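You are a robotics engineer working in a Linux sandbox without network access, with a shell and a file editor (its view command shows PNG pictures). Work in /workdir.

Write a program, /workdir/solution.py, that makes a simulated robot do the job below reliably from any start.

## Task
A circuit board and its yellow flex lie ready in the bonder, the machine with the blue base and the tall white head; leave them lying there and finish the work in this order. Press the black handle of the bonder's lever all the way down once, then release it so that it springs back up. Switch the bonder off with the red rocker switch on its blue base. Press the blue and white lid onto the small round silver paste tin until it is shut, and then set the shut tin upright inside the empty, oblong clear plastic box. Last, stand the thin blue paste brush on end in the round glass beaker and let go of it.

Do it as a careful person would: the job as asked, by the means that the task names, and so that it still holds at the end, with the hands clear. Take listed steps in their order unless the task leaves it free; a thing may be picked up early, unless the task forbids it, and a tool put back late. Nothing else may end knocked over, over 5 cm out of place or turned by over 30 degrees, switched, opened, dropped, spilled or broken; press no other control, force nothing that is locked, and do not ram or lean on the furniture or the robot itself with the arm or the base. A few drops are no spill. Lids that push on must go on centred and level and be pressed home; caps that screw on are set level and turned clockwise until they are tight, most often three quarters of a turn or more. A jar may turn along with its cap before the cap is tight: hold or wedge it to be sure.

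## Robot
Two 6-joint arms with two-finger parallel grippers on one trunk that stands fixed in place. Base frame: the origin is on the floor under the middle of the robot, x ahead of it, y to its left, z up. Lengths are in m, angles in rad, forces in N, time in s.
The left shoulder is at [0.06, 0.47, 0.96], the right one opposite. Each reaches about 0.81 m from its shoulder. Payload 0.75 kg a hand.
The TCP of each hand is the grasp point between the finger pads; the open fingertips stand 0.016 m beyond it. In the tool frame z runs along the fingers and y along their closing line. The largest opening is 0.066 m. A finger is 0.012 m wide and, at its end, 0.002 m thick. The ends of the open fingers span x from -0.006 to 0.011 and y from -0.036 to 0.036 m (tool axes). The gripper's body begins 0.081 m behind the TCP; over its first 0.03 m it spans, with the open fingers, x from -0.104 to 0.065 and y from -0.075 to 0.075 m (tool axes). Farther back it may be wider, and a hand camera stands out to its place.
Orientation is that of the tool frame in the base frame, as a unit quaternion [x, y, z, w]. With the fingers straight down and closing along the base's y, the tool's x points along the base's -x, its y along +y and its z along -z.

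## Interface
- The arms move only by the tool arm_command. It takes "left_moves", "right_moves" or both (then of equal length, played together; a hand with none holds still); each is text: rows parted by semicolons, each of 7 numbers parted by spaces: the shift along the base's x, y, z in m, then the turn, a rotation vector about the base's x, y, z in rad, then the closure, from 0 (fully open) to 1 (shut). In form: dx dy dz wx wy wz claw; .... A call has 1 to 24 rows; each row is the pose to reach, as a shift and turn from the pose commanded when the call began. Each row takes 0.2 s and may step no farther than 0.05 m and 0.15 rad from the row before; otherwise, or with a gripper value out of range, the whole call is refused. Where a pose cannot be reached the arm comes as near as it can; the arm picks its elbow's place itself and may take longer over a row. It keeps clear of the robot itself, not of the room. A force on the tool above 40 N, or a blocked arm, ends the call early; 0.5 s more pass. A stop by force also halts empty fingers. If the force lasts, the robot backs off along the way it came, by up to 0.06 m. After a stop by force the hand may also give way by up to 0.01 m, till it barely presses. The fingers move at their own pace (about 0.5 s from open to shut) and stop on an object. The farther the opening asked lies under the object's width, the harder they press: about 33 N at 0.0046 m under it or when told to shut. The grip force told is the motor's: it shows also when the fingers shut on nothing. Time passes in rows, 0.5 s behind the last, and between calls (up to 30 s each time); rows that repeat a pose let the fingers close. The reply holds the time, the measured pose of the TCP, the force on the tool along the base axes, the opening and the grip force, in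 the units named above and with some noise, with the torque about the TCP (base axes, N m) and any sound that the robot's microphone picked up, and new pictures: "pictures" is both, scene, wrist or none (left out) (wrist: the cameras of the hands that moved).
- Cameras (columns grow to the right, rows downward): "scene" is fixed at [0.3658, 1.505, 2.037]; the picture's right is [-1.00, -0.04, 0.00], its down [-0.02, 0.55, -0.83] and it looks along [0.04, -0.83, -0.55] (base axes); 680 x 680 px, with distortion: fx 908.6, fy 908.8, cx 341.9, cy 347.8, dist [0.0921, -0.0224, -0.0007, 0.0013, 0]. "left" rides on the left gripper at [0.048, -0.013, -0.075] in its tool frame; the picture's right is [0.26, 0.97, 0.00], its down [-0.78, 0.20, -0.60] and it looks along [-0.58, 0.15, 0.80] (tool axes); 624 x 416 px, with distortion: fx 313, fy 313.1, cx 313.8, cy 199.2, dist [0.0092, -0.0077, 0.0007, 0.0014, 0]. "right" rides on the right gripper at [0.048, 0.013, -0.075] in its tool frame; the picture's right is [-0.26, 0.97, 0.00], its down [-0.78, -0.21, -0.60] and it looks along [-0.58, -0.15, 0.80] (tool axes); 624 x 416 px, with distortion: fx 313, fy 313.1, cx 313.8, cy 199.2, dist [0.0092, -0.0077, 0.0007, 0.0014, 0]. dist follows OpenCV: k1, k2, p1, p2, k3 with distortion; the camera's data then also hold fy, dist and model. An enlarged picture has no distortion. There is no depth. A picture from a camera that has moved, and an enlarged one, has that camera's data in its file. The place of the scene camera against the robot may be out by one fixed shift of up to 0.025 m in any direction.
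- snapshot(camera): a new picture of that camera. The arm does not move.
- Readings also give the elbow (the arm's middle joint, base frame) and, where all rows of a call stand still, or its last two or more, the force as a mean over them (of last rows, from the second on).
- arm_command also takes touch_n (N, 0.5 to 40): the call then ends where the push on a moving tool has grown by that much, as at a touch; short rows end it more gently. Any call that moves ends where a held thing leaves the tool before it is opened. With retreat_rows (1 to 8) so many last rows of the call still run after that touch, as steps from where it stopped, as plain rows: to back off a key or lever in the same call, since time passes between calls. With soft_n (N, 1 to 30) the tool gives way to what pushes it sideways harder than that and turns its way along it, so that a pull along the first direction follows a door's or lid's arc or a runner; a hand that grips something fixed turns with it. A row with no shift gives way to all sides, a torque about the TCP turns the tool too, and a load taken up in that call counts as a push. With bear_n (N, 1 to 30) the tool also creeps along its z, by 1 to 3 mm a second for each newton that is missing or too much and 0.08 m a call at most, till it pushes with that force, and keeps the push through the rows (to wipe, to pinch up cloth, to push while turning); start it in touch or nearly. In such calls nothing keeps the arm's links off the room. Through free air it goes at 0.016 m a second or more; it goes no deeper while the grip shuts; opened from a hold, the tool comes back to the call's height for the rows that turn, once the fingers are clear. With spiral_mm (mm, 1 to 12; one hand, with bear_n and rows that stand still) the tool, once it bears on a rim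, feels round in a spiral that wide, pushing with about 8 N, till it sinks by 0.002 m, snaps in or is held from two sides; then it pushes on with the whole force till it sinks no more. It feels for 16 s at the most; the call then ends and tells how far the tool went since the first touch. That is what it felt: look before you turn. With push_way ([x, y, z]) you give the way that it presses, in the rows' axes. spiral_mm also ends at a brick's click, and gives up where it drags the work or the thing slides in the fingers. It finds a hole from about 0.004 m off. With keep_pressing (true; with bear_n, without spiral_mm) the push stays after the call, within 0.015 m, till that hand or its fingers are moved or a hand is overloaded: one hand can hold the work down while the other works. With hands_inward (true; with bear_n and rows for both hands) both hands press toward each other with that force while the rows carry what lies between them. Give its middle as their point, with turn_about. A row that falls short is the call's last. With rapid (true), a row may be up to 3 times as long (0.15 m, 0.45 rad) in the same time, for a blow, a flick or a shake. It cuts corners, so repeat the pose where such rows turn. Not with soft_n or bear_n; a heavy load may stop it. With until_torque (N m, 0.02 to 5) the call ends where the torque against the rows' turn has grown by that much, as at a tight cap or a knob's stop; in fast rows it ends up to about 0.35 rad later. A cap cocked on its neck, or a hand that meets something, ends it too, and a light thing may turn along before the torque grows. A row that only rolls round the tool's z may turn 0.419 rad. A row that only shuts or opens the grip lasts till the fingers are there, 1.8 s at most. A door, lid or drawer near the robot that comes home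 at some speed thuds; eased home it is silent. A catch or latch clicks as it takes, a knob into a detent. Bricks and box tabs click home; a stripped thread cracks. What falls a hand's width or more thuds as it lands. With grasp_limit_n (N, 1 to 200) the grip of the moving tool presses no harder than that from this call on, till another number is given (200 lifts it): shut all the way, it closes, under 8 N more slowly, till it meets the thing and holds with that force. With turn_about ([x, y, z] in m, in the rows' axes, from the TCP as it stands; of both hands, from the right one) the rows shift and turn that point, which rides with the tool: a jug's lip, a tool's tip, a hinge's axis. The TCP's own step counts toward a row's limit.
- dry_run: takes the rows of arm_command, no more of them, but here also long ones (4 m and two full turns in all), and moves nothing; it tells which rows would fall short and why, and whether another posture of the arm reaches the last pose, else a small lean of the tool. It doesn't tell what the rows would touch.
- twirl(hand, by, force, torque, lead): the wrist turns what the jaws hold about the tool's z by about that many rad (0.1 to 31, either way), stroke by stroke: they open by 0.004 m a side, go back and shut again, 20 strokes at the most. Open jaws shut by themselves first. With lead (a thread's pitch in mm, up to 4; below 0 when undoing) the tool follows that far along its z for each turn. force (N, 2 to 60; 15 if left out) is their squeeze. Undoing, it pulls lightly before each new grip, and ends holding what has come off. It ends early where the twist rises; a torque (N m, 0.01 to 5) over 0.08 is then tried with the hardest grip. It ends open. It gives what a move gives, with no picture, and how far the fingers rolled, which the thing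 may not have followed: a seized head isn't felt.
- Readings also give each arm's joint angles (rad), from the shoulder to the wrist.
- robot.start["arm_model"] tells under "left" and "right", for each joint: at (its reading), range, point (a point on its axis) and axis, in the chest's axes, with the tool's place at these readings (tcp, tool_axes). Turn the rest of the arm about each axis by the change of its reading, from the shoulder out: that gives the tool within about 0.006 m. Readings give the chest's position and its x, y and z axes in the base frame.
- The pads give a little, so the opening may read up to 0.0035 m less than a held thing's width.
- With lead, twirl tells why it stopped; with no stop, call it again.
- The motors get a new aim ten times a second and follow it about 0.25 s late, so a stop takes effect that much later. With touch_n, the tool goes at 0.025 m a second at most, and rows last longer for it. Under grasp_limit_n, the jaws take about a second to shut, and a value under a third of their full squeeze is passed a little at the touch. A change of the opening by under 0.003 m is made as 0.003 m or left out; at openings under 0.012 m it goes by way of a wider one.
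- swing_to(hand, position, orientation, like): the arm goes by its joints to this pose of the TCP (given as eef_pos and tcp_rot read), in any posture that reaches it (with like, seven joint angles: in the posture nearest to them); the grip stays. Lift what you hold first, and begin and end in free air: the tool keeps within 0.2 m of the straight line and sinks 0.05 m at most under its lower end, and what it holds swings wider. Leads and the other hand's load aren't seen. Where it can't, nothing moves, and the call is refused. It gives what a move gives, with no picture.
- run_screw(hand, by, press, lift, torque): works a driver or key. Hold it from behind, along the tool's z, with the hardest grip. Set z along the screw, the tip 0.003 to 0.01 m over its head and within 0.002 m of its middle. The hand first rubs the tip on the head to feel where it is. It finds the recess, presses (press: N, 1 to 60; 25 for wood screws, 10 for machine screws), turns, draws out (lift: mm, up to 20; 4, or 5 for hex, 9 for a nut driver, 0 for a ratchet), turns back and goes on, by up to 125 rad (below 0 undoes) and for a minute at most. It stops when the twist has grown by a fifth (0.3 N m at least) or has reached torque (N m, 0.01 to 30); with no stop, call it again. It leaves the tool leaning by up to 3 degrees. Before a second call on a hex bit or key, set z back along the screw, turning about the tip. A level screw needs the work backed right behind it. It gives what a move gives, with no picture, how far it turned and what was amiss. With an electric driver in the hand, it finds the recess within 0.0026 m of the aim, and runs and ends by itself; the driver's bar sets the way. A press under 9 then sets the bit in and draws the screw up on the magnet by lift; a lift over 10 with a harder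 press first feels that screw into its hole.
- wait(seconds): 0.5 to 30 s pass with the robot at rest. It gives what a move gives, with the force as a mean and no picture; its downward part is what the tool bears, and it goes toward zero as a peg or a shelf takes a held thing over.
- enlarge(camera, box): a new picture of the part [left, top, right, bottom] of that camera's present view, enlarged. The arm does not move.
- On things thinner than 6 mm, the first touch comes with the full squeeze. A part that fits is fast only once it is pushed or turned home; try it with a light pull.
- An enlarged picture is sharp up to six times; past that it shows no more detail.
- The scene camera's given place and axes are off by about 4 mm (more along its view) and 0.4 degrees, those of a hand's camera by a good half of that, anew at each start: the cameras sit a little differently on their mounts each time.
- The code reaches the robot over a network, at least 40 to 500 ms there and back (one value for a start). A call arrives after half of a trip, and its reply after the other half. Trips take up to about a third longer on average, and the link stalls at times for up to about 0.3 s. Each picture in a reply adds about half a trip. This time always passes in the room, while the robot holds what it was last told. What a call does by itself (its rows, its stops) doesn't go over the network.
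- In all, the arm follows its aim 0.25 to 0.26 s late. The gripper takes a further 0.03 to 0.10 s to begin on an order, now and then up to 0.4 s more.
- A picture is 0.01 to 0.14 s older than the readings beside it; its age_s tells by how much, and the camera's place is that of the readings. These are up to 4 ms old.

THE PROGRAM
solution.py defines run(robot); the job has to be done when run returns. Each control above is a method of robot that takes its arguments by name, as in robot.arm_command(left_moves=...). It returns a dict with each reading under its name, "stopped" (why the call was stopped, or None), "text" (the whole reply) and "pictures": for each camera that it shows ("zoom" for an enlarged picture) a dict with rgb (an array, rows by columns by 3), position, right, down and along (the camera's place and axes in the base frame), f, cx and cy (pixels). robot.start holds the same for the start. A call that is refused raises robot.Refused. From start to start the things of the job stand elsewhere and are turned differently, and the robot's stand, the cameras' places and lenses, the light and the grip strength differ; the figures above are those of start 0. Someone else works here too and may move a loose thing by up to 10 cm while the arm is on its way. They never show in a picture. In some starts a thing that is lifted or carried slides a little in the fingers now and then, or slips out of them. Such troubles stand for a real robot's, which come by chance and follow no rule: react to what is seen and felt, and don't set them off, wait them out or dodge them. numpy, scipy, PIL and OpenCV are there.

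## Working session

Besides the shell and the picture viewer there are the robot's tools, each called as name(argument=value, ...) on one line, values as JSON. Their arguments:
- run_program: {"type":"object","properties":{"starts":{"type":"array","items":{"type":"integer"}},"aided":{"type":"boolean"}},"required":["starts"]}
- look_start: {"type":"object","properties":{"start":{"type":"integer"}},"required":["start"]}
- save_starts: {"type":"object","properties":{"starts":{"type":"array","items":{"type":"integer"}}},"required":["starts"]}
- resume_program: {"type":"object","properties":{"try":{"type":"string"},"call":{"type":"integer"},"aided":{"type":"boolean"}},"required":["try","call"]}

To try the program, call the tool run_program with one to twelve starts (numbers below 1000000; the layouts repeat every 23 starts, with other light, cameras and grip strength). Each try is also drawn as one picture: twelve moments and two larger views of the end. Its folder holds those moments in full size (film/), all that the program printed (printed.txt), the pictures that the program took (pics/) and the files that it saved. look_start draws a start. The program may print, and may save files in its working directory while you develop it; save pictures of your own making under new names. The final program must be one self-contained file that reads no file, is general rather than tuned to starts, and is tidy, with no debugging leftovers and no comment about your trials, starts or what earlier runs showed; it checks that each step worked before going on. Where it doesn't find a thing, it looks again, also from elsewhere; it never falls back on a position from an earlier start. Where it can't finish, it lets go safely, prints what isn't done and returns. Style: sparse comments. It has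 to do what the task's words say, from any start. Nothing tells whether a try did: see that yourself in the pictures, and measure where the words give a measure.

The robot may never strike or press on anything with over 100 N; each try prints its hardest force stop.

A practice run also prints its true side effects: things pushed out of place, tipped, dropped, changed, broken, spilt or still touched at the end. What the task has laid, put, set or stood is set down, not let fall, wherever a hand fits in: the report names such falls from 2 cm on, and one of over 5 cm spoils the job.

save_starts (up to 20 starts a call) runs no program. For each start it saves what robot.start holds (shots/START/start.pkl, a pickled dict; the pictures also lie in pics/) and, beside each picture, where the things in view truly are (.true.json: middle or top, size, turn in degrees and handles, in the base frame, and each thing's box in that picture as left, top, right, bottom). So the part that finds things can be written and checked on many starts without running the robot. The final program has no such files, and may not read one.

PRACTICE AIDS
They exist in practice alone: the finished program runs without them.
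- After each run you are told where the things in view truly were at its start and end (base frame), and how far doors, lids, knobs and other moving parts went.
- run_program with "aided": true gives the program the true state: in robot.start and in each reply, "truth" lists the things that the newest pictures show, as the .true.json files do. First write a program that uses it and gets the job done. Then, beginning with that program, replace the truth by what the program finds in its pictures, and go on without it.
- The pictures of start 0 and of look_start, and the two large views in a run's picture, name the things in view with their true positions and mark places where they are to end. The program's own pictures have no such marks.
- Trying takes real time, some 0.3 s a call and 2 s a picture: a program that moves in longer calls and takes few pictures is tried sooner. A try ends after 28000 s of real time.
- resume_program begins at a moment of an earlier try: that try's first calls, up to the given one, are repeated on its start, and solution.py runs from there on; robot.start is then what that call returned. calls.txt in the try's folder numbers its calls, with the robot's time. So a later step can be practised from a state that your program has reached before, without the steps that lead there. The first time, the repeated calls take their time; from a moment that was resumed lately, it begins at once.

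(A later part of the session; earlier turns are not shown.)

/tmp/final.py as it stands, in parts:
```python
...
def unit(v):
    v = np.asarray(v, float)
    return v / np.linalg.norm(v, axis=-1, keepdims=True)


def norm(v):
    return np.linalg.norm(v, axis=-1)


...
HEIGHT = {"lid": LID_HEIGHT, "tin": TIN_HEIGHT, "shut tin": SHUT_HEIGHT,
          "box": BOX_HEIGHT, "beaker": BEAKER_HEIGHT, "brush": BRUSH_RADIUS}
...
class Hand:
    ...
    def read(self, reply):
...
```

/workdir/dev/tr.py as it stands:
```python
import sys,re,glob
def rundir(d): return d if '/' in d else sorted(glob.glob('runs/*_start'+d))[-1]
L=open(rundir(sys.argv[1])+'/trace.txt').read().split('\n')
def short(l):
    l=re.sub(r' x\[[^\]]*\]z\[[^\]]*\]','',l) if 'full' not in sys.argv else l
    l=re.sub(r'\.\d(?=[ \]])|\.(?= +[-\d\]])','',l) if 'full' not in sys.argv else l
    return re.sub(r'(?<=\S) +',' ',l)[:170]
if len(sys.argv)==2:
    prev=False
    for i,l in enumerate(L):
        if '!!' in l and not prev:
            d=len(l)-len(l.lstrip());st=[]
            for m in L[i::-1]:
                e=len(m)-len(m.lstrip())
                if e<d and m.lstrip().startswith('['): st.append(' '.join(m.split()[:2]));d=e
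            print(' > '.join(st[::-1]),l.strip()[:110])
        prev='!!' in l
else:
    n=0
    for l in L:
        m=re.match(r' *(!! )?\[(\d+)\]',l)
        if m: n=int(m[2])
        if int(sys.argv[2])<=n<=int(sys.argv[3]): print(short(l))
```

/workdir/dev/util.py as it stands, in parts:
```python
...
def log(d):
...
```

run_program(starts=[312,313,314,315,316,317,318,319,320,321,322,323])

```text
start 312: the program ran to its end; ended at 339 s after 171 calls; force stops 0; side effects: none; picture: runs/027_start312/film.png
truly, at the start (base frame, m): bonder lever middle [0.588, 0.165, 1.205], turned to -0.0 degrees (shut 0.0, open 62.0); bonder heater switch middle [0.575, 0.44, 0.906], turned to 9.0 degrees (shut -9.0, open 9.0); bonding paste tin middle [0.418, 0.146, 0.858], turned -69.0 degrees; chip box top [0.451, 0.304, 0.854], turned -61.0 degrees; paste brush middle [0.4, -0.034, 0.855], turned 93.0 degrees; lab beaker middle [0.444, -0.28, 0.897], turned 86.0 degrees; heat tape roll middle [0.39, 0.61, 0.855], turned -90.0 degrees; lidded parts box middle [0.451, 0.304, 0.88], turned -61.0 degrees; test button middle [0.606, -0.425, 0.894], slid to -0.0 (shut 0.0, open 0.003); clear tape roll middle [0.39, 0.73, 0.856], turned -90.0 degrees; curled end of the flex middle [0.512, 0.651, 0.851], turned to 1.3 degrees (shut 0.0, open 80.0); middle of the flex middle [0.525, 0.65, 0.85], turned to 0.0 degrees (shut 0.0, open 80.0); driver flex middle [0.538, 0.649, 0.85], turned 175.0 degrees; bonder head middle [0.66, 0.25, 1.021], slid to 0.0 (shut 0.0, open 0.043)
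truly, at the end (base frame, m): bonder lever middle [0.588, 0.165, 1.205], turned to -0.0 degrees (shut 0.0, open 62.0); bonder heater switch middle [0.575, 0.44, 0.906], turned to -9.0 degrees (shut -9.0, open 9.0); chip box top [0.451, 0.304, 0.854], turned -61.0 degrees; paste brush middle [0.447, -0.248, 0.951], turned 81.0 degrees; lab beaker middle [0.444, -0.28, 0.897], turned 86.0 degrees; heat tape roll middle [0.39, 0.61, 0.855], turned -90.0 degrees; lidded parts box middle [0.451, 0.304, 0.88], turned -61.0 degrees; paste tin lid middle [0.451, 0.301, 0.869], turned 29.0 degrees; test button middle [0.606, -0.425, 0.894], slid to -0.0 (shut 0.0, open 0.003); bonder head middle [0.66, 0.25, 1.021], slid to 0.0 (shut 0.0, open 0.043)
truly, parts that move: bonder lever turns from 0 (shut) to 62 (open) degrees: -0 at the start, -0 to 62 on the way, -0 at the end; bonder heater switch turns from -9 (shut) to 9 (open) degrees: 9 at the start, -9 to 9 on the way, -9 at the end; test button slides from 0 (shut) to 3 (open) mm: -0 at the start, -0 to -0 on the way, -0 at the end; curled end of the flex turns from 0 (shut) to 80 (open) degrees: 1.3 at the start, 1.3 to 1.3 on the way, 1.3 at the end; middle of the flex turns from 0 (shut) to 80 (open) degrees: 0 at the start, 0 to 0 on the way, 0 at the end; bonder head slides from 0 (shut) to 43 (open) mm: 0 at the start, 0 to 43 on the way, 0 at the end; preheater dial turns from 0 (shut) to 270 (open) degrees: 0 at the start, 0 to 0 on the way, 0 at the end; tester lid turns from 0 (shut) to 100 (open) degrees: 100 at the start, 100 to 100 on the way, 100 at the end
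All steps are done.

start 313: the program ran to its end; ended at 391 s after 173 calls; force stops 0; side effects: none; picture: runs/027_start313/film.png
truly, at the start (base frame, m): bonder lever middle [0.638, 0.165, 1.205], turned to -0.0 degrees (shut 0.0, open 62.0); bonder heater switch middle [0.625, 0.44, 0.906], turned to 9.0 degrees (shut -9.0, open 9.0); bonding paste tin middle [0.499, 0.151, 0.858], turned -140.0 degrees; chip box top [0.468, 0.304, 0.854], turned 5.0 degrees; paste brush middle [0.456, 0.023, 0.855], turned 177.0 degrees; lab beaker middle [0.5, -0.3, 0.897], turned -66.0 degrees; heat tape roll middle [0.44, 0.61, 0.855], turned -90.0 degrees; lidded parts box middle [0.468, 0.304, 0.88], turned 5.0 degrees; clear tape roll middle [0.44, 0.73, 0.856], turned -90.0 degrees; curled end of the flex middle [0.562, 0.651, 0.851], turned to 1.3 degrees (shut 0.0, open 80.0); test button middle [0.656, -0.425, 0.894], slid to -0.0 (shut 0.0, open 0.003)
truly, at the end (base frame, m): bonder lever middle [0.638, 0.165, 1.205], turned to -0.0 degrees (shut 0.0, open 62.0); bonder heater switch middle [0.625, 0.44, 0.906], turned to -9.0 degrees (shut -9.0, open 9.0); chip box top [0.468, 0.304, 0.854], turned 4.0 degrees; paste brush middle [0.504, -0.272, 0.95], turned 83.0 degrees; lab beaker middle [0.5, -0.3, 0.897], turned -66.0 degrees; heat tape roll middle [0.44, 0.61, 0.855], turned -90.0 degrees; lidded parts box middle [0.468, 0.304, 0.88], turned 4.0 degrees; paste tin lid middle [0.477, 0.306, 0.869], turned -96.0 degrees; clear tape roll middle [0.44, 0.73, 0.856], turned -90.0 degrees; test button middle [0.656, -0.425, 0.894], slid to -0.0 (shut 0.0, open 0.003)
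truly, parts that move: bonder lever turns from 0 (shut) to 62 (open) degrees: -0 at the start, -0 to 62 on the way, -0 at the end; bonder heater switch turns from -9 (shut) to 9 (open) degrees: 9 at the start, -9 to 9 on the way, -9 at the end; curled end of the flex turns from 0 (shut) to 80 (open) degrees: 1.3 at the start, 1.3 to 1.3 on the way, 1.3 at the end; test button slides from 0 (shut) to 3 (open) mm: -0 at the start, -0 to -0 on the way, -0 at the end; preheater dial turns from 0 (shut) to 270 (open) degrees: 0 at the start, 0 to 0 on the way, 0 at the end; tester power switch turns from -9 (shut) to 9 (open) degrees: -9 at the start, -9 to -9 on the way, -9 at the end; middle of the flex turns from 0 (shut) to 80 (open) degrees: 0 at the start, 0 to 0 on the way, 0 at the end; bonder head slides from 0 (shut) to 43 (open) mm: 0 at the start, 0 to 43 on the way, 0 at the end
All steps are done.

start 314: the program ran to its end; ended at 352 s after 184 calls; force stops 0; side effects: none; picture: runs/027_start314/film.png
truly, at the start (base frame, m): bonder lever middle [0.588, 0.165, 1.205], turned to -0.0 degrees (shut 0.0, open 62.0); bonder heater switch middle [0.575, 0.44, 0.906], turned to 9.0 degrees (shut -9.0, open 9.0); bonding paste tin middle [0.499, 0.115, 0.858], turned -98.0 degrees; chip box top [0.419, 0.327, 0.854], turned 83.0 degrees; paste brush middle [0.435, 0.063, 0.855], turned -98.0 degrees; lab beaker middle [0.443, -0.276, 0.897], turned -104.0 degrees; lidded parts box middle [0.419, 0.327, 0.88], turned 83.0 degrees; heat tape roll middle [0.39, 0.61, 0.855], turned -90.0 degrees; clear tape roll middle [0.39, 0.73, 0.856], turned -90.0 degrees; test button middle [0.606, -0.425, 0.894], slid to -0.0 (shut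 0.0, open 0.003); curled end of the flex middle [0.512, 0.651, 0.851], turned to 1.3 degrees (shut 0.0, open 80.0); middle of the flex middle [0.525, 0.65, 0.85], turned to 0.0 degrees (shut 0.0, open 80.0); driver flex middle [0.538, 0.649, 0.85], turned 175.0 degrees; bonder head middle [0.66, 0.25, 1.021], slid to 0.0 (shut 0.0, open 0.043)
truly, at the end (base frame, m): bonder lever middle [0.588, 0.165, 1.205], turned to -0.0 degrees (shut 0.0, open 62.0); bonder heater switch middle [0.575, 0.44, 0.906], turned to -9.0 degrees (shut -9.0, open 9.0); bonding paste tin middle [0.418, 0.325, 0.862], turned 67.0 degrees; chip box top [0.419, 0.327, 0.854], turned 83.0 degrees; paste brush middle [0.452, -0.247, 0.948], turned 78.0 degrees; lab beaker middle [0.443, -0.276, 0.897], turned -104.0 degrees; lidded parts box middle [0.419, 0.327, 0.88], turned 83.0 degrees; paste tin lid middle [0.418, 0.325, 0.869], turned 75.0 degrees; heat tape roll middle [0.39, 0.61, 0.855], turned -90.0 degrees; clear tape roll middle [0.39, 0.73, 0.856], turned -90.0 degrees; test button middle [0.606, -0.425, 0.894], slid to -0.0 (shut 0.0, open 0.003); curled end of the flex middle [0.512, 0.651, 0.851], turned to 1.3 degrees (shut 0.0, open 80.0); middle of the flex middle [0.525, 0.65, 0.85], turned to 0.0 degrees (shut 0.0, open 80.0); bonder head middle [0.66, 0.25, 1.021], slid to 0.0 (shut 0.0, open 0.043)
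truly, parts that move: bonder lever turns from 0 (shut) to 62 (open) degrees: -0 at the start, -0 to 62 on the way, -0 at the end; bonder heater switch turns from -9 (shut) to 9 (open) degrees: 9 at the start, -9 to 9 on the way, -9 at the end; test button slides from 0 (shut) to 3 (open) mm: -0 at the start, -0 to -0 on the way, -0 at the end; curled end of the flex turns from 0 (shut) to 80 (open) degrees: 1.3 at the start, 1.3 to 1.3 on the way, 1.3 at the end; middle of the flex turns from 0 (shut) to 80 (open) degrees: 0 at the start, 0 to 0 on the way, 0 at the end; bonder head slides from 0 (shut) to 43 (open) mm: 0 at the start, 0 to 43 on the way, 0 at the end; preheater dial turns from 0 (shut) to 270 (open) degrees: 0 at the start, 0 to 0 on the way, 0 at the end; tester lid turns from 0 (shut) to 100 (open) degrees: 100 at the start, 100 to 100 on the way, 100 at the end
All steps are done.

start 315: the program ran to its end; ended at 345 s after 180 calls; force stops 0; side effects: none; picture: runs/027_start315/film.png
truly, at the start (base frame, m): bonder lever middle [0.588, 0.165, 1.205], turned to -0.0 degrees (shut 0.0, open 62.0); bonder heater switch middle [0.575, 0.44, 0.906], turned to 9.0 degrees (shut -9.0, open 9.0); bonding paste tin middle [0.456, 0.06, 0.858], turned -141.0 degrees; chip box top [0.435, 0.246, 0.854], turned -75.0 degrees; paste brush middle [0.365, -0.12, 0.855], turned 111.0 degrees; lab beaker middle [0.447, -0.294, 0.897], turned -99.0 degrees; heat tape roll middle [0.39, 0.61, 0.855], turned -90.0 degrees; lidded parts box middle [0.435, 0.246, 0.88], turned -75.0 degrees; clear tape roll middle [0.39, 0.73, 0.856], turned -90.0 degrees; test button middle [0.606, -0.425, 0.894], slid to -0.0 (shut 0.0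, open 0.003); curled end of the flex middle [0.512, 0.651, 0.851], turned to 1.3 degrees (shut 0.0, open 80.0); middle of the flex middle [0.525, 0.65, 0.85], turned to 0.0 degrees (shut 0.0, open 80.0); driver flex middle [0.538, 0.649, 0.85], turned 175.0 degrees; bonder head middle [0.66, 0.25, 1.021], slid to 0.0 (shut 0.0, open 0.043)
truly, at the end (base frame, m): bonder lever middle [0.588, 0.165, 1.205], turned to -0.0 degrees (shut 0.0, open 62.0); bonder heater switch middle [0.575, 0.44, 0.906], turned to -9.0 degrees (shut -9.0, open 9.0); bonding paste tin middle [0.438, 0.245, 0.862], turned -143.0 degrees; chip box top [0.435, 0.246, 0.854], turned -75.0 degrees; paste brush middle [0.452, -0.266, 0.949], turned 81.0 degrees; lab beaker middle [0.447, -0.295, 0.897], turned -99.0 degrees; heat tape roll middle [0.39, 0.61, 0.855], turned -90.0 degrees; lidded parts box middle [0.435, 0.246, 0.88], turned -75.0 degrees; paste tin lid middle [0.438, 0.245, 0.869], turned -92.0 degrees; test button middle [0.606, -0.425, 0.894], slid to -0.0 (shut 0.0, open 0.003); clear tape roll middle [0.39, 0.73, 0.856], turned -90.0 degrees; curled end of the flex middle [0.512, 0.651, 0.851], turned to 1.3 degrees (shut 0.0, open 80.0); bonder head middle [0.66, 0.25, 1.021], slid to 0.0 (shut 0.0, open 0.043)
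truly, parts that move: bonder lever turns from 0 (shut) to 62 (open) degrees: -0 at the start, -0 to 62 on the way, -0 at the end; bonder heater switch turns from -9 (shut) to 9 (open) degrees: 9 at the start, -9 to 9 on the way, -9 at the end; test button slides from 0 (shut) to 3 (open) mm: -0 at the start, -0 to -0 on the way, -0 at the end; curled end of the flex turns from 0 (shut) to 80 (open) degrees: 1.3 at the start, 1.3 to 1.3 on the way, 1.3 at the end; middle of the flex turns from 0 (shut) to 80 (open) degrees: 0 at the start, 0 to 0 on the way, 0 at the end; bonder head slides from 0 (shut) to 43 (open) mm: 0 at the start, 0 to 43 on the way, 0 at the end; preheater dial turns from 0 (shut) to 270 (open) degrees: 0 at the start, 0 to 0 on the way, 0 at the end; tester lid turns from 0 (shut) to 100 (open) degrees: 100 at the start, 100 to 100 on the way, 100 at the end
All steps are done.

start 316: the program ran to its end; ended at 519 s after 257 calls; force stops 0; side effects: none; picture: runs/027_start316/film.png
truly, at the start (base frame, m): bonder lever middle [0.638, 0.165, 1.205], turned to -0.0 degrees (shut 0.0, open 62.0); bonder heater switch middle [0.625, 0.44, 0.906], turned to 9.0 degrees (shut -9.0, open 9.0); bonding paste tin middle [0.472, 0.076, 0.858], turned -112.0 degrees; chip box top [0.453, 0.235, 0.854], turned 121.0 degrees; paste brush middle [0.47, -0.106, 0.855], turned 83.0 degrees; lab beaker middle [0.559, -0.322, 0.897], turned 61.0 degrees; heat tape roll middle [0.44, 0.61, 0.855], turned -90.0 degrees; lidded parts box middle [0.453, 0.235, 0.88], turned 121.0 degrees; clear tape roll middle [0.44, 0.73, 0.856], turned -90.0 degrees; curled end of the flex middle [0.562, 0.651, 0.851], turned to 1.3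 degrees (shut 0.0, open 80.0); test button middle [0.656, -0.425, 0.894], slid to -0.0 (shut 0.0, open 0.003)
truly, at the end (base frame, m): bonder lever middle [0.638, 0.165, 1.205], turned to -0.0 degrees (shut 0.0, open 62.0); bonder heater switch middle [0.625, 0.44, 0.906], turned to -9.0 degrees (shut -9.0, open 9.0); chip box top [0.453, 0.235, 0.854], turned 121.0 degrees; paste brush middle [0.561, -0.29, 0.951], turned 81.0 degrees; lab beaker middle [0.559, -0.322, 0.897], turned 61.0 degrees; heat tape roll middle [0.44, 0.61, 0.855], turned -90.0 degrees; lidded parts box middle [0.453, 0.235, 0.88], turned 121.0 degrees; paste tin lid middle [0.455, 0.234, 0.869], turned -161.0 degrees; clear tape roll middle [0.44, 0.73, 0.856], turned -90.0 degrees; curled end of the flex middle [0.562, 0.651, 0.851], turned to 1.3 degrees (shut 0.0, open 80.0); test button middle [0.656, -0.425, 0.894], slid to -0.0 (shut 0.0, open 0.003)
truly, parts that move: bonder lever turns from 0 (shut) to 62 (open) degrees: -0 at the start, -0 to 62 on the way, -0 at the end; bonder heater switch turns from -9 (shut) to 9 (open) degrees: 9 at the start, -9 to 9 on the way, -9 at the end; curled end of the flex turns from 0 (shut) to 80 (open) degrees: 1.3 at the start, 1.3 to 1.3 on the way, 1.3 at the end; test button slides from 0 (shut) to 3 (open) mm: -0 at the start, -0 to -0 on the way, -0 at the end; preheater dial turns from 0 (shut) to 270 (open) degrees: 0 at the start, 0 to 0 on the way, 0 at the end; tester power switch turns from -9 (shut) to 9 (open) degrees: -9 at the start, -9 to -9 on the way, -9 at the end; bonder head slides from 0 (shut) to 43 (open) mm: 0 at the start, 0 to 43 on the way, 0 at the end; hot bar slides from 0 (shut) to 3 (open) mm: -0 at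 the start, -0 to 0.9 on the way, -0 at the end
Trouble: the lid cannot be brought to its place in this hold
All steps are done.

start 317: the program ran to its end; ended at 288 s after 171 calls; force stops 0; side effects: none; picture: runs/027_start317/film.png
truly, at the start (base frame, m): bonder lever middle [0.588, 0.215, 1.205], turned to -0.0 degrees (shut 0.0, open 62.0); bonder heater switch middle [0.575, 0.49, 0.906], turned to 9.0 degrees (shut -9.0, open 9.0); bonding paste tin middle [0.394, 0.071, 0.858], turned -7.0 degrees; chip box top [0.396, 0.312, 0.854], turned -142.0 degrees; paste brush middle [0.444, -0.053, 0.855], turned -174.0 degrees; lab beaker middle [0.391, -0.199, 0.897], turned -116.0 degrees; lidded parts box middle [0.396, 0.312, 0.88], turned -142.0 degrees; heat tape roll middle [0.39, 0.66, 0.855], turned -90.0 degrees; test button middle [0.606, -0.375, 0.894], slid to -0.0 (shut 0.0, open 0.003); bonder head middle [0.66, 0.3, 1.021], slid to 0.0 (shut 0.0, open 0.043); hot bar middle [0.66, 0.3, 0.976], slid to -0.0 (shut 0.0, open 0.003); clear tape roll middle [0.39, 0.78, 0.856], turned -90.0 degrees; preheater dial middle [0.561, -0.7, 0.884], turned to 0.0 degrees (shut 0.0, open 270.0); driver flex middle [0.642, 0.313, 0.913], turned -90.0 degrees; job card middle [0.4, -0.78, 0.85], turned -87.0 degrees
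truly, at the end (base frame, m): bonder lever middle [0.588, 0.215, 1.205], turned to -0.0 degrees (shut 0.0, open 62.0); bonder heater switch middle [0.575, 0.49, 0.906], turned to -9.0 degrees (shut -9.0, open 9.0); bonding paste tin middle [0.396, 0.311, 0.862], turned -3.0 degrees; chip box top [0.396, 0.312, 0.854], turned -142.0 degrees; paste brush middle [0.397, -0.171, 0.95], turned 81.0 degrees; lab beaker middle [0.391, -0.2, 0.897], turned -116.0 degrees; lidded parts box middle [0.396, 0.312, 0.88], turned -142.0 degrees; paste tin lid middle [0.396, 0.311, 0.869], turned -85.0 degrees; heat tape roll middle [0.39, 0.66, 0.855], turned -90.0 degrees; test button middle [0.606, -0.375, 0.894], slid to -0.0 (shut 0.0, open 0.003); bonder head middle [0.66, 0.3, 1.021], slid to 0.0 (shut 0.0, open 0.043); preheater dial middle [0.561, -0.7, 0.884], turned to 0.0 degrees (shut 0.0, open 270.0)
truly, parts that move: bonder lever turns from 0 (shut) to 62 (open) degrees: -0 at the start, -0 to 62 on the way, -0 at the end; bonder heater switch turns from -9 (shut) to 9 (open) degrees: 9 at the start, -9 to 9 on the way, -9 at the end; test button slides from 0 (shut) to 3 (open) mm: -0 at the start, -0 to -0 on the way, -0 at the end; bonder head slides from 0 (shut) to 43 (open) mm: 0 at the start, 0 to 43 on the way, 0 at the end; hot bar slides from 0 (shut) to 3 (open) mm: -0 at the start, -0 to -0 on the way, -0 at the end; preheater dial turns from 0 (shut) to 270 (open) degrees: 0 at the start, 0 to 0 on the way, 0 at the end; tester power switch turns from -9 (shut) to 9 (open) degrees: -9 at the start, -9 to -9 on the way, -9 at the end; tester lid turns from 0 (shut) to 100 (open) degrees: 100 at the start, 100 to 100 on the way, 100 at the end
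All steps are done.

start 318: the program ran to its end; ended at 364 s after 194 calls; force stops 0; side effects: none; picture: runs/027_start318/film.png
truly, at the start (base frame, m): bonder lever middle [0.588, 0.265, 1.205], turned to -0.0 degrees (shut 0.0, open 62.0); bonder heater switch middle [0.575, 0.54, 0.906], turned to 9.0 degrees (shut -9.0, open 9.0); bonding paste tin middle [0.473, 0.186, 0.858], turned -104.0 degrees; chip box top [0.395, 0.341, 0.854], turned 133.0 degrees; paste brush middle [0.406, 0.105, 0.855], turned -82.0 degrees; lab beaker middle [0.426, -0.171, 0.897], turned -33.0 degrees; lidded parts box middle [0.395, 0.341, 0.88], turned 133.0 degrees; heat tape roll middle [0.39, 0.71, 0.855], turned -90.0 degrees; bonder head middle [0.66, 0.35, 1.021], slid to 0.0 (shut 0.0, open 0.043); job card middle [0.4, -0.73, 0.85], turned -87.0 degrees; preheater dial middle [0.561, -0.65, 0.884], turned to 0.0 degrees (shut 0.0, open 270.0); hot bar middle [0.66, 0.35, 0.976], slid to -0.0 (shut 0.0, open 0.003); test button middle [0.606, -0.325, 0.894], slid to -0.0 (shut 0.0, open 0.003); driver flex middle [0.642, 0.363, 0.913], turned -90.0 degrees; middle of the flex middle [0.642, 0.35, 0.913], turned to 0.0 degrees (shut 0.0, open 80.0); curled end of the flex middle [0.642, 0.337, 0.915], turned to 1.3 degrees (shut 0.0, open 80.0)
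truly, at the end (base frame, m): bonder lever middle [0.588, 0.265, 1.205], turned to -0.0 degrees (shut 0.0, open 62.0); bonder heater switch middle [0.575, 0.54, 0.906], turned to -9.0 degrees (shut -9.0, open 9.0); chip box top [0.395, 0.341, 0.854], turned 133.0 degrees; paste brush middle [0.429, -0.142, 0.95], turned 83.0 degrees; lab beaker middle [0.426, -0.171, 0.897], turned -33.0 degrees; lidded parts box middle [0.395, 0.341, 0.88], turned 133.0 degrees; paste tin lid middle [0.397, 0.338, 0.869], turned 11.0 degrees; heat tape roll middle [0.39, 0.71, 0.855], turned -90.0 degrees; bonder head middle [0.66, 0.35, 1.021], slid to 0.0 (shut 0.0, open 0.043); job card middle [0.4, -0.73, 0.85], turned -87.0 degrees; preheater dial middle [0.561, -0.65, 0.884], turned to 0.0 degrees (shut 0.0, open 270.0); test button middle [0.606, -0.325, 0.894], slid to -0.0 (shut 0.0, open 0.003); driver flex middle [0.642, 0.363, 0.913], turned -90.0 degrees; middle of the flex middle [0.642, 0.35, 0.913], turned to 0.0 degrees (shut 0.0, open 80.0)
truly, parts that move: bonder lever turns from 0 (shut) to 62 (open) degrees: -0 at the start, -0 to 62 on the way, -0 at the end; bonder heater switch turns from -9 (shut) to 9 (open) degrees: 9 at the start, -9 to 9 on the way, -9 at the end; bonder head slides from 0 (shut) to 43 (open) mm: 0 at the start, 0 to 43 on the way, 0 at the end; preheater dial turns from 0 (shut) to 270 (open) degrees: 0 at the start, 0 to 0 on the way, 0 at the end; hot bar slides from 0 (shut) to 3 (open) mm: -0 at the start, -0 to -0 on the way, -0 at the end; test button slides from 0 (shut) to 3 (open) mm: -0 at the start, -0 to -0 on the way, -0 at the end; middle of the flex turns from 0 (shut) to 80 (open) degrees: 0 at the start, 0 to 0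 on the way, 0 at the end; curled end of the flex turns from 0 (shut) to 80 (open) degrees: 1.3 at the start, 1.3 to 1.3 on the way, 1.3 at the end
Trouble: the brush is not in the fingers
All steps are done.

start 319: the program ran to its end; ended at 414 s after 180 calls; force stops 0; side effects: none; picture: runs/027_start319/film.png
truly, at the start (base frame, m): bonder lever middle [0.588, 0.165, 1.205], turned to -0.0 degrees (shut 0.0, open 62.0); bonder heater switch middle [0.575, 0.44, 0.906], turned to 9.0 degrees (shut -9.0, open 9.0); bonding paste tin middle [0.463, 0.187, 0.858], turned -117.0 degrees; chip box top [0.39, 0.342, 0.854], turned 139.0 degrees; paste brush middle [0.394, 0.043, 0.855], turned 57.0 degrees; lab beaker middle [0.377, -0.248, 0.897], turned 63.0 degrees; lidded parts box middle [0.39, 0.342, 0.88], turned 139.0 degrees; heat tape roll middle [0.39, 0.61, 0.855], turned -90.0 degrees; test button middle [0.606, -0.425, 0.894], slid to -0.0 (shut 0.0, open 0.003); clear tape roll middle [0.39, 0.73, 0.856], turned -90.0 degrees; curled end of the flex middle [0.512, 0.651, 0.851], turned to 1.3 degrees (shut 0.0, open 80.0); middle of the flex middle [0.525, 0.65, 0.85], turned to 0.0 degrees (shut 0.0, open 80.0); driver flex middle [0.538, 0.649, 0.85], turned 175.0 degrees; bonder head middle [0.66, 0.25, 1.021], slid to 0.0 (shut 0.0, open 0.043)
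truly, at the end (base frame, m): bonder lever middle [0.588, 0.165, 1.205], turned to -0.0 degrees (shut 0.0, open 62.0); bonder heater switch middle [0.575, 0.44, 0.906], turned to -9.0 degrees (shut -9.0, open 9.0); chip box top [0.39, 0.342, 0.854], turned 139.0 degrees; paste brush middle [0.384, -0.219, 0.951], turned 79.0 degrees; lab beaker middle [0.377, -0.249, 0.897], turned 64.0 degrees; lidded parts box middle [0.39, 0.342, 0.88], turned 139.0 degrees; paste tin lid middle [0.393, 0.339, 0.869], turned 74.0 degrees; heat tape roll middle [0.39, 0.61, 0.855], turned -90.0 degrees; clear tape roll middle [0.39, 0.73, 0.856], turned -90.0 degrees; test button middle [0.606, -0.425, 0.894], slid to -0.0 (shut 0.0, open 0.003); curled end of the flex middle [0.512, 0.651, 0.851], turned to 1.3 degrees (shut 0.0, open 80.0); middle of the flex middle [0.525, 0.65, 0.85], turned to 0.0 degrees (shut 0.0, open 80.0); driver flex middle [0.538, 0.649, 0.85], turned 175.0 degrees; bonder head middle [0.66, 0.25, 1.021], slid to 0.0 (shut 0.0, open 0.043)
truly, parts that move: bonder lever turns from 0 (shut) to 62 (open) degrees: -0 at the start, -0 to 62 on the way, -0 at the end; bonder heater switch turns from -9 (shut) to 9 (open) degrees: 9 at the start, -9 to 9 on the way, -9 at the end; test button slides from 0 (shut) to 3 (open) mm: -0 at the start, -0 to -0 on the way, -0 at the end; curled end of the flex turns from 0 (shut) to 80 (open) degrees: 1.3 at the start, 1.3 to 1.3 on the way, 1.3 at the end; middle of the flex turns from 0 (shut) to 80 (open) degrees: 0 at the start, 0 to 0 on the way, 0 at the end; bonder head slides from 0 (shut) to 43 (open) mm: 0 at the start, 0 to 43 on the way, 0 at the end; preheater dial turns from 0 (shut) to 270 (open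) degrees: 0 at the start, 0 to 0 on the way, 0 at the end; tester lid turns from 0 (shut) to 100 (open) degrees: 100 at the start, 100 to 100 on the way, 100 at the end
All steps are done.

start 320: the program ran to its end; ended at 338 s after 198 calls; force stops 0; side effects: none; picture: runs/027_start320/film.png
truly, at the start (base frame, m): bonder lever middle [0.588, 0.165, 1.205], turned to -0.0 degrees (shut 0.0, open 62.0); bonder heater switch middle [0.575, 0.44, 0.906], turned to 9.0 degrees (shut -9.0, open 9.0); bonding paste tin middle [0.492, 0.07, 0.858], turned 152.0 degrees; chip box top [0.396, 0.284, 0.854], turned -53.0 degrees; paste brush middle [0.416, -0.005, 0.855], turned 95.0 degrees; lab beaker middle [0.399, -0.251, 0.897], turned 31.0 degrees; heat tape roll middle [0.39, 0.61, 0.855], turned -90.0 degrees; lidded parts box middle [0.396, 0.284, 0.88], turned -53.0 degrees; test button middle [0.606, -0.425, 0.894], slid to -0.0 (shut 0.0, open 0.003); clear tape roll middle [0.39, 0.73, 0.856], turned -90.0 degrees; curled end of the flex middle [0.512, 0.651, 0.851], turned to 1.3 degrees (shut 0.0, open 80.0); middle of the flex middle [0.525, 0.65, 0.85], turned to 0.0 degrees (shut 0.0, open 80.0); driver flex middle [0.538, 0.649, 0.85], turned 175.0 degrees; bonder head middle [0.66, 0.25, 1.021], slid to 0.0 (shut 0.0, open 0.043)
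truly, at the end (base frame, m): bonder lever middle [0.588, 0.165, 1.205], turned to -0.0 degrees (shut 0.0, open 62.0); bonder heater switch middle [0.575, 0.44, 0.906], turned to -9.0 degrees (shut -9.0, open 9.0); chip box top [0.396, 0.284, 0.854], turned -53.0 degrees; paste brush middle [0.401, -0.22, 0.951], turned 80.0 degrees; lab beaker middle [0.399, -0.251, 0.897], turned 30.0 degrees; heat tape roll middle [0.39, 0.61, 0.855], turned -90.0 degrees; lidded parts box middle [0.396, 0.284, 0.88], turned -53.0 degrees; paste tin lid middle [0.396, 0.282, 0.869], turned 135.0 degrees; clear tape roll middle [0.39, 0.73, 0.856], turned -90.0 degrees; test button middle [0.606, -0.425, 0.894], slid to -0.0 (shut 0.0, open 0.003); bonder head middle [0.66, 0.25, 1.021], slid to 0.0 (shut 0.0, open 0.043)
truly, parts that move: bonder lever turns from 0 (shut) to 62 (open) degrees: -0 at the start, -0 to 62 on the way, -0 at the end; bonder heater switch turns from -9 (shut) to 9 (open) degrees: 9 at the start, -9 to 9 on the way, -9 at the end; test button slides from 0 (shut) to 3 (open) mm: -0 at the start, -0 to -0 on the way, -0 at the end; curled end of the flex turns from 0 (shut) to 80 (open) degrees: 1.3 at the start, 1.3 to 1.3 on the way, 1.3 at the end; middle of the flex turns from 0 (shut) to 80 (open) degrees: 0 at the start, 0 to 0 on the way, 0 at the end; bonder head slides from 0 (shut) to 43 (open) mm: 0 at the start, 0 to 43 on the way, 0 at the end; preheater dial turns from 0 (shut) to 270 (open) degrees: 0 at the start, 0 to 0 on the way, 0 at the end; tester lid turns from 0 (shut) to 100 (open) degrees: 100 at the start, 100 to 100 on the way, 100 at the end
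All steps are done.

start 321: the program ran to its end; ended at 427 s after 221 calls; force stops 0; side effects: none; picture: runs/027_start321/film.png
truly, at the start (base frame, m): bonder lever middle [0.538, 0.215, 1.205], turned to -0.0 degrees (shut 0.0, open 62.0); bonder heater switch middle [0.525, 0.49, 0.906], turned to 9.0 degrees (shut -9.0, open 9.0); bonding paste tin middle [0.425, 0.212, 0.858], turned -179.0 degrees; chip box top [0.401, 0.356, 0.854], turned -93.0 degrees; paste brush middle [0.311, 0.097, 0.855], turned -63.0 degrees; lab beaker middle [0.343, -0.219, 0.897], turned 157.0 degrees; lidded parts box middle [0.401, 0.356, 0.88], turned -93.0 degrees; heat tape roll middle [0.34, 0.66, 0.855], turned -90.0 degrees; test button middle [0.556, -0.375, 0.894], slid to -0.0 (shut 0.0, open 0.003); bonder head middle [0.61, 0.3, 1.021], slid to 0.0 (shut 0.0, open 0.043); hot bar middle [0.61, 0.3, 0.976], slid to -0.0 (shut 0.0, open 0.003); driver flex middle [0.592, 0.313, 0.913], turned -90.0 degrees; preheater dial middle [0.511, -0.7, 0.884], turned to 0.0 degrees (shut 0.0, open 270.0); middle of the flex middle [0.592, 0.3, 0.913], turned to 0.0 degrees (shut 0.0, open 80.0); curled end of the flex middle [0.592, 0.287, 0.915], turned to 1.3 degrees (shut 0.0, open 80.0); clear tape roll middle [0.34, 0.78, 0.856], turned -90.0 degrees
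truly, at the end (base frame, m): bonder lever middle [0.538, 0.215, 1.205], turned to -0.0 degrees (shut 0.0, open 62.0); bonder heater switch middle [0.525, 0.49, 0.906], turned to -9.0 degrees (shut -9.0, open 9.0); bonding paste tin middle [0.401, 0.355, 0.862], turned -135.0 degrees; chip box top [0.402, 0.356, 0.854], turned -93.0 degrees; paste brush middle [0.311, 0.097, 0.855], turned -63.0 degrees; lab beaker middle [0.343, -0.219, 0.897], turned 157.0 degrees; lidded parts box middle [0.402, 0.356, 0.88], turned -93.0 degrees; paste tin lid middle [0.401, 0.355, 0.869], turned 12.0 degrees; heat tape roll middle [0.34, 0.66, 0.855], turned -90.0 degrees; test button middle [0.556, -0.375, 0.894], slid to -0.0 (shut 0.0, open 0.003); bonder head middle [0.61, 0.3, 1.021], slid to 0.0 (shut 0.0, open 0.043); hot bar middle [0.61, 0.3, 0.976], slid to -0.0 (shut 0.0, open 0.003); preheater dial middle [0.511, -0.7, 0.884], turned to 0.0 degrees (shut 0.0, open 270.0); driver flex middle [0.592, 0.313, 0.913], turned -90.0 degrees; middle of the flex middle [0.592, 0.3, 0.913], turned to 0.0 degrees (shut 0.0, open 80.0); curled end of the flex middle [0.592, 0.287, 0.915], turned to 1.3 degrees (shut 0.0, open 80.0)
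truly, parts that move: bonder lever turns from 0 (shut) to 62 (open) degrees: -0 at the start, -0 to 62 on the way, -0 at the end; bonder heater switch turns from -9 (shut) to 9 (open) degrees: 9 at the start, -9 to 9 on the way, -9 at the end; test button slides from 0 (shut) to 3 (open) mm: -0 at the start, -0 to -0 on the way, -0 at the end; bonder head slides from 0 (shut) to 43 (open) mm: 0 at the start, 0 to 43 on the way, 0 at the end; hot bar slides from 0 (shut) to 3 (open) mm: -0 at the start, -0 to 0.9 on the way, -0 at the end; preheater dial turns from 0 (shut) to 270 (open) degrees: 0 at the start, 0 to 0 on the way, 0 at the end; middle of the flex turns from 0 (shut) to 80 (open) degrees: 0 at the start, 0 to 0 on the way, 0 at the end; curled end of the flex turns from 0 (shut) to 80 (open) degrees: 1.3 at the start, 1.3 to 1.3 on the way, 1.3 at the end
Trouble: the brush has moved
Trouble: the brush has moved
Trouble: the brush has moved
Trouble: the brush has moved
Trouble: the brush has moved
Not done: stand the brush in the beaker

start 322: the program ran to its end; ended at 330 s after 184 calls; force stops 0; side effects: none; picture: runs/027_start322/film.png
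truly, at the start (base frame, m): bonder lever middle [0.588, 0.165, 1.205], turned to -0.0 degrees (shut 0.0, open 62.0); bonder heater switch middle [0.575, 0.44, 0.906], turned to 9.0 degrees (shut -9.0, open 9.0); bonding paste tin middle [0.482, 0.085, 0.858], turned -66.0 degrees; chip box top [0.474, 0.322, 0.854], turned 96.0 degrees; paste brush middle [0.422, -0.097, 0.855], turned 3.0 degrees; lab beaker middle [0.509, -0.308, 0.897], turned -35.0 degrees; heat tape roll middle [0.39, 0.61, 0.855], turned -90.0 degrees; lidded parts box middle [0.474, 0.322, 0.88], turned 96.0 degrees; test button middle [0.606, -0.425, 0.894], slid to -0.0 (shut 0.0, open 0.003); clear tape roll middle [0.39, 0.73, 0.856], turned -90.0 degrees; curled end of the flex middle [0.512, 0.651, 0.851], turned to 1.3 degrees (shut 0.0, open 80.0); middle of the flex middle [0.525, 0.65, 0.85], turned to 0.0 degrees (shut 0.0, open 80.0); driver flex middle [0.538, 0.649, 0.85], turned 175.0 degrees; bonder head middle [0.66, 0.25, 1.021], slid to 0.0 (shut 0.0, open 0.043)
truly, at the end (base frame, m): bonder lever middle [0.588, 0.165, 1.205], turned to -0.0 degrees (shut 0.0, open 62.0); bonder heater switch middle [0.575, 0.44, 0.906], turned to -9.0 degrees (shut -9.0, open 9.0); bonding paste tin middle [0.474, 0.321, 0.862], turned 138.0 degrees; chip box top [0.474, 0.323, 0.854], turned 96.0 degrees; paste brush middle [0.513, -0.279, 0.95], turned 80.0 degrees; lab beaker middle [0.508, -0.308, 0.897], turned -35.0 degrees; heat tape roll middle [0.39, 0.61, 0.855], turned -90.0 degrees; lidded parts box middle [0.474, 0.323, 0.88], turned 96.0 degrees; paste tin lid middle [0.474, 0.321, 0.869], turned 115.0 degrees; test button middle [0.606, -0.425, 0.894], slid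 to -0.0 (shut 0.0, open 0.003); clear tape roll middle [0.39, 0.73, 0.856], turned -90.0 degrees; curled end of the flex middle [0.512, 0.651, 0.851], turned to 1.3 degrees (shut 0.0, open 80.0); middle of the flex middle [0.525, 0.65, 0.85], turned to 0.0 degrees (shut 0.0, open 80.0); bonder head middle [0.66, 0.25, 1.021], slid to 0.0 (shut 0.0, open 0.043)
truly, parts that move: bonder lever turns from 0 (shut) to 62 (open) degrees: -0 at the start, -0 to 62 on the way, -0 at the end; bonder heater switch turns from -9 (shut) to 9 (open) degrees: 9 at the start, -9 to 9 on the way, -9 at the end; test button slides from 0 (shut) to 3 (open) mm: -0 at the start, -0 to -0 on the way, -0 at the end; curled end of the flex turns from 0 (shut) to 80 (open) degrees: 1.3 at the start, 1.3 to 1.3 on the way, 1.3 at the end; middle of the flex turns from 0 (shut) to 80 (open) degrees: 0 at the start, 0 to 0 on the way, 0 at the end; bonder head slides from 0 (shut) to 43 (open) mm: 0 at the start, 0 to 43 on the way, 0 at the end; preheater dial turns from 0 (shut) to 270 (open) degrees: 0 at the start, 0 to 0 on the way, 0 at the end; tester lid turns from 0 (shut) to 100 (open) degrees: 100 at the start, 100 to 100 on the way, 100 at the end
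All steps are done.

start 323: the program ran to its end; ended at 407 s after 214 calls; force stops 0; side effects: none; picture: runs/027_start323/film.png
truly, at the start (base frame, m): bonder lever middle [0.638, 0.165, 1.205], turned to -0.0 degrees (shut 0.0, open 62.0); bonder heater switch middle [0.625, 0.44, 0.906], turned to 9.0 degrees (shut -9.0, open 9.0); bonding paste tin middle [0.465, 0.136, 0.858], turned 163.0 degrees; chip box top [0.472, 0.286, 0.854], turned -118.0 degrees; paste brush middle [0.425, -0.083, 0.855], turned 65.0 degrees; lab beaker middle [0.45, -0.282, 0.897], turned 64.0 degrees; heat tape roll middle [0.44, 0.61, 0.855], turned -90.0 degrees; lidded parts box middle [0.472, 0.286, 0.88], turned -118.0 degrees; clear tape roll middle [0.44, 0.73, 0.856], turned -90.0 degrees; curled end of the flex middle [0.562, 0.651, 0.851], turned to 1.3 degrees (shut 0.0, open 80.0); test button middle [0.656, -0.425, 0.894], slid to -0.0 (shut 0.0, open 0.003); middle of the flex middle [0.575, 0.65, 0.85], turned to 0.0 degrees (shut 0.0, open 80.0)
truly, at the end (base frame, m): bonder lever middle [0.638, 0.165, 1.205], turned to -0.0 degrees (shut 0.0, open 62.0); bonder heater switch middle [0.625, 0.44, 0.906], turned to -9.0 degrees (shut -9.0, open 9.0); bonding paste tin middle [0.473, 0.285, 0.862], turned -154.0 degrees; chip box top [0.472, 0.286, 0.854], turned -118.0 degrees; paste brush middle [0.451, -0.25, 0.951], turned 78.0 degrees; lab beaker middle [0.45, -0.282, 0.897], turned 64.0 degrees; heat tape roll middle [0.44, 0.61, 0.855], turned -90.0 degrees; lidded parts box middle [0.472, 0.286, 0.88], turned -118.0 degrees; paste tin lid middle [0.473, 0.285, 0.869], turned 9.0 degrees; clear tape roll middle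 [0.44, 0.73, 0.856], turned -90.0 degrees; curled end of the flex middle [0.562, 0.651, 0.851], turned to 1.3 degrees (shut 0.0, open 80.0); middle of the flex middle [0.575, 0.65, 0.85], turned to 0.0 degrees (shut 0.0, open 80.0)
truly, parts that move: bonder lever turns from 0 (shut) to 62 (open) degrees: -0 at the start, -0 to 62 on the way, -0 at the end; bonder heater switch turns from -9 (shut) to 9 (open) degrees: 9 at the start, -9 to 9 on the way, -9 at the end; curled end of the flex turns from 0 (shut) to 80 (open) degrees: 1.3 at the start, 1.3 to 1.3 on the way, 1.3 at the end; test button slides from 0 (shut) to 3 (open) mm: -0 at the start, -0 to -0 on the way, -0 at the end; middle of the flex turns from 0 (shut) to 80 (open) degrees: 0 at the start, 0 to 0 on the way, 0 at the end; preheater dial turns from 0 (shut) to 270 (open) degrees: 0 at the start, 0 to 0 on the way, 0 at the end; tester power switch turns from -9 (shut) to 9 (open) degrees: -9 at the start, -9 to -9 on the way, -9 at the end; bonder head slides from 0 (shut) to 43 (open) mm: 0 at the start, 0 to 43 on the way, 0 at the end
Trouble: the brush is not where it was
All steps are done.
```

```bash
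cd /workdir; cp solution.py dev/solution_027.py; python3 dev/tr.py 321 170 200 | grep -A1 "examine\|survey\|pick" | grep -v "^--" | cut -c1-110 | head -44
```

```text
   [172] survey . beaker
    -> (brush beaker)
    [172] examine right beaker 0.300
     -> ([ 342 -218 851] 0.026)
    [176] survey . brush
     -> (shut tin brush)
     [176] examine left brush 0.300
      -> ([327 84 848] -1.071)
    [179] survey . brush
     -> (shut tin brush)
     [179] examine left brush 0.300
      -> ([325 86 848] -1.071)
  [180] pick right brush ([20 0 18]) (([325 86 883]) ([325 86 848]))
   [181] travel left q-0.00,-0.34,1.58,0.06,1.92,0.01
   [185] survey .
    -> (box brush)
    [185] examine right brush 0.200
     -> ([308 104 848] -1.086)
    [187] examine right brush 0.200
     -> ([307 108 848] -1.086)
   [190] survey . beaker
    -> (brush beaker)
    [190] examine right beaker 0.300
     -> ([ 341 -218 851] 0.026)
    [194] survey . brush
     -> (shut tin brush)
     [194] examine left brush 0.300
      -> ([325 86 848] -1.071)
  [195] pick right brush ([20 0 18]) (([325 86 883]) ([325 86 848]))
   [196] travel left q-0.00,-0.34,1.58,0.06,1.92,0.01
   [200] survey .
    -> (brush)
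    [200] examine right brush 0.200
     -> ([308 104 848] -1.086)
```

```bash
cd /workdir; python3 dev/see.py 321:179,180,185,186,188; cat > dev/t_gap.py <<'E'
import glob,re,numpy as np
for f in sorted(glob.glob('runs/01[4569]_*/trace.txt')+glob.glob('runs/02[6-9]_*/trace.txt')+glob.glob('runs/03*/trace.txt')):
    last={};out=[]
    for m in re.finditer(r'examine (\w+) ([a-z ]+) [\d.]+\n\s*-> \(\[([^\]]*)\]',open(f).read()):
        p=np.array([float(x) for x in m[3].split()])
        if m[2] in last and last[m[2]][0]!=m[1] and m[2]!='beaker': out.append((m[2],np.round((p-last[m[2]][1])*(1 if m[1]=='right' else -1)).astype(int).tolist()))
        last[m[2]]=m[1],p
    if any(np.linalg.norm(o[1])>14 for o in out): print(f[5:-10],*out[:3])
E
python3 dev/t_gap.py
```

```text
014_start22 ('brush', [-12, 14, 0])
014_start8 ('lid', [13, 0, 8])
015_start101 ('shut tin', [16, 0, 4])
015_start95 ('brush', [1, 2, 0]) ('brush', [-2, 4, 0]) ('brush', [13, 14, 0])
016_start233 ('brush', [-21, 55, 0]) ('brush', [-22, 57, 0]) ('brush', [-22, 55, 0])
016_start234 ('lid', [10, 0, 4]) ('lid', [-103, -130, 1]) ('lid', [24, -318, 4])
016_start245 ('lid', [-5, 1, 3]) ('brush', [-3, 15, 0])
016_start252 ('brush', [-14, 13, 0])
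019_start238 ('lid', [16, 0, 7])
019_start239 ('lid', [15, 0, 2])
019_start257 ('lid', [140, -184, 9]) ('tin', [14, 2, 10])
026_start308 ('lid', [21, 3, 16]) ('lid', [21, 2, 15]) ('shut tin', [22, 1, 14])
027_start314 ('lid', [-6, 1, 3]) ('brush', [-1, 22, 0])
027_start318 ('brush', [-11, 14, 0]) ('brush', [-11, 2, 7]) ('brush', [-11, 10, 0])
027_start321 ('brush', [-18, 20, 0]) ('brush', [-19, 20, 0]) ('brush', [-18, 18, 0])
```

View /workdir/view/a.png

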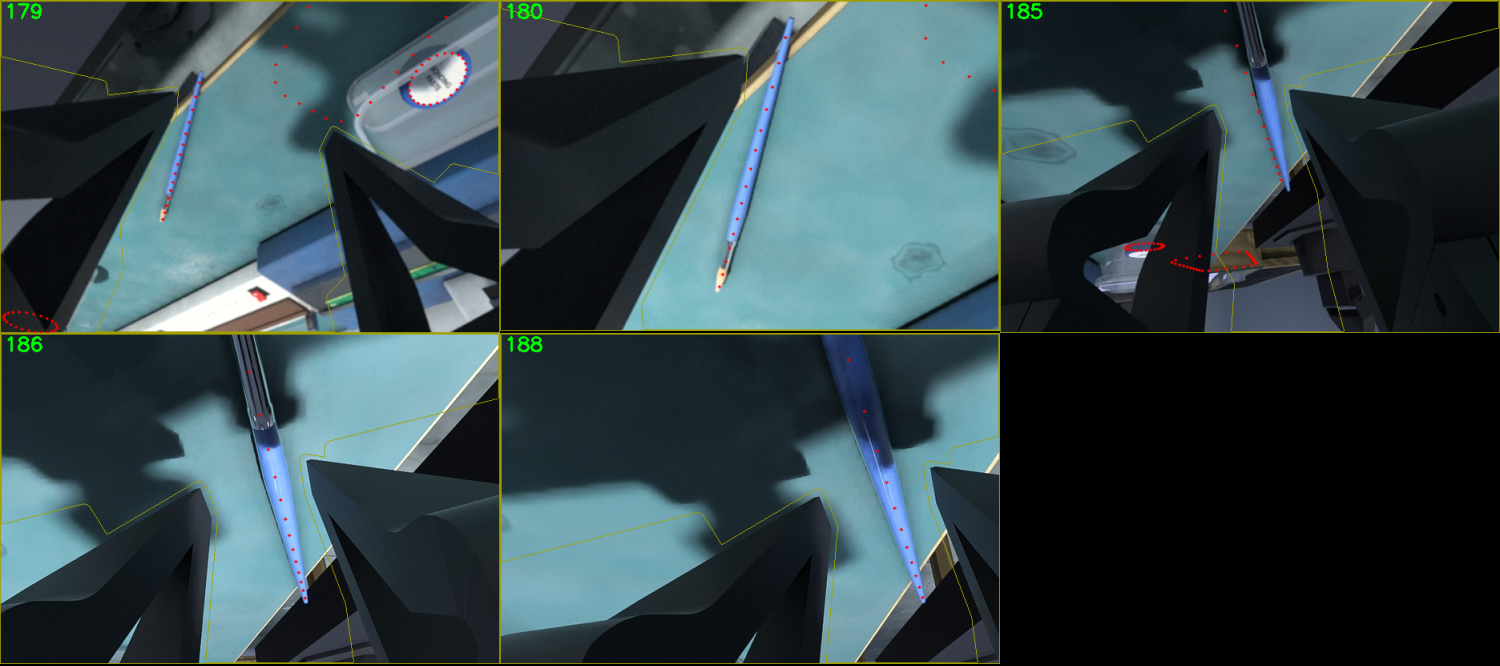

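```bash
cd /workdir; for s in 316 318 323; do echo == $s; grep -B7 -A0 -m1 '!!' runs/027_start$s/trace.txt | sed 's/x\[[^]]*\]z\[[^]]*\]//g' | cut -c1-110; done
cat > dev/t_graze.py <<'E'
from see import *
R=[]
for d in sorted(glob.glob('runs/01[4569]_*')+glob.glob('runs/02[6-9]_*')):
    N=[(n,kw) for n,name,kw,r in log(d) if name=='note' and 'view' in kw]
    for name in ('box','beaker'):
        P=[kw['things'][name][0] for _,kw in N if name in kw['things']]
        if not P or norm(P[0]-P[-1])>0.04: continue
        for (n,a),(_,b) in zip(N,N[1:]):
            if name in a['things'] and name in b['things'] and norm(a['things'][name][0]-b['things'][name][0])>0:
                p=b['things'][name][0];R.append((unit(a['position']-p-HEIGHT[name]*Z)[2],norm(p-P[-1])))
                if R[-1][1]>0.03: print(d,n,name,np.round(R[-1],3))
R=np.array(R)
for lo,hi in ((-1,.1),(.1,.2),(.2,.3),(.3,.4),(.4,.6),(.6,1)):
    m=(R[:,0]>lo)&(R[:,0]<=hi);print(lo,m.sum(),np.round(np.percentile(R[m,1],[50,90,100])*1000) if m.any() else '')
E
PYTHONPATH=$PYTHONPATH:dev python3 dev/t_graze.py
```

```text
== 316
 [119] press_home right [477.4  75.5 861.5]  25
  [125] remeasure right
   -> None held ([475.8  72.8 864.8] ) hold [-2.3 -0.7 14.3] 0.0543 
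  -> False held ([477.8  74.4 868.6] ) hold [-2.3 -0.7 14.3] 0.054 
 [128] remeasure right
  -> None held ([479.3  76.9 901.4] ) hold [-2.5 -0.6 13.8] 0.054 
 [129] bring right tin .
  !! [129] Trouble('the lid cannot be brought to its place in this hold')
== 318
    -> ([397.2 103.5 847.3] -1.416)
   [149] inspect right brush 0.200
    [149] examine right brush 0.200
     -> ([395.8  99.3 854.7] -1.416)
    -> ([395.8  99.3 854.7] -1.416)
   [151] lift right 0.129
    [151] forget_load right
    !! [151] Trouble('the brush is not in the fingers')
== 323
   -> ([433.5 -75.  848.3] 1.119)
  [162] pick right brush ([17.5  0.  16. ] ) (([433.5 -75.  883.3] ) ([433.5 -75.  848.3] ))
   [163] travel right q0.81,0.82,0.79,0.00,1.53,2.83
   [166] survey .
    -> ()
   [166] inspect right brush 0.200
    [166] examine right brush 0.200
    !! [167] Trouble('the brush is not where it was')
runs/014_start16 130 box [0.93 0.03]
runs/014_start16 144 box [0.94 0.03]
runs/015_start94 65 beaker [0.54 0.13]
runs/015_start94 71 beaker [-0.05  0.13]
runs/016_start233 189 box [0.18 0.03]
runs/016_start243 106 box [0.77 0.04]
runs/016_start243 123 box [0.93 0.04]
runs/016_start243 136 box [0.94 0.04]
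runs/026_start303 165 box [0.94 0.03]
runs/026_start303 177 box [0.94 0.03]
runs/026_start305 97 box [0.53 0.03]
runs/026_start305 114 box [0.94 0.03]
runs/026_start305 126 box [0.94 0.03]
runs/026_start308 76 box [0.26 0.04]
runs/027_start312 102 box [0.76 0.04]
runs/027_start312 119 box [0.93 0.04]
runs/027_start312 130 box [0.94 0.04]
runs/027_start321 111 box [0.52 0.03]
runs/027_start321 128 box [0.93 0.04]
runs/027_start321 140 box [0.93 0.04]
runs/027_start321 143 box [0.33 0.04]
runs/027_start321 163 box [0.71 0.04]
runs/027_start321 169 box [0.13 0.1 ]
runs/027_start321 185 box [0.13 0.1 ]
-1 4 [ 11.  96. 127.]
0.1 4 [ 64.  99. 101.]
0.2 5 [ 0. 22. 37.]
0.3 17 [ 0. 19. 40.]
0.4 33 [ 10.  26. 130.]
0.6 384 [ 1. 13. 39.]
```

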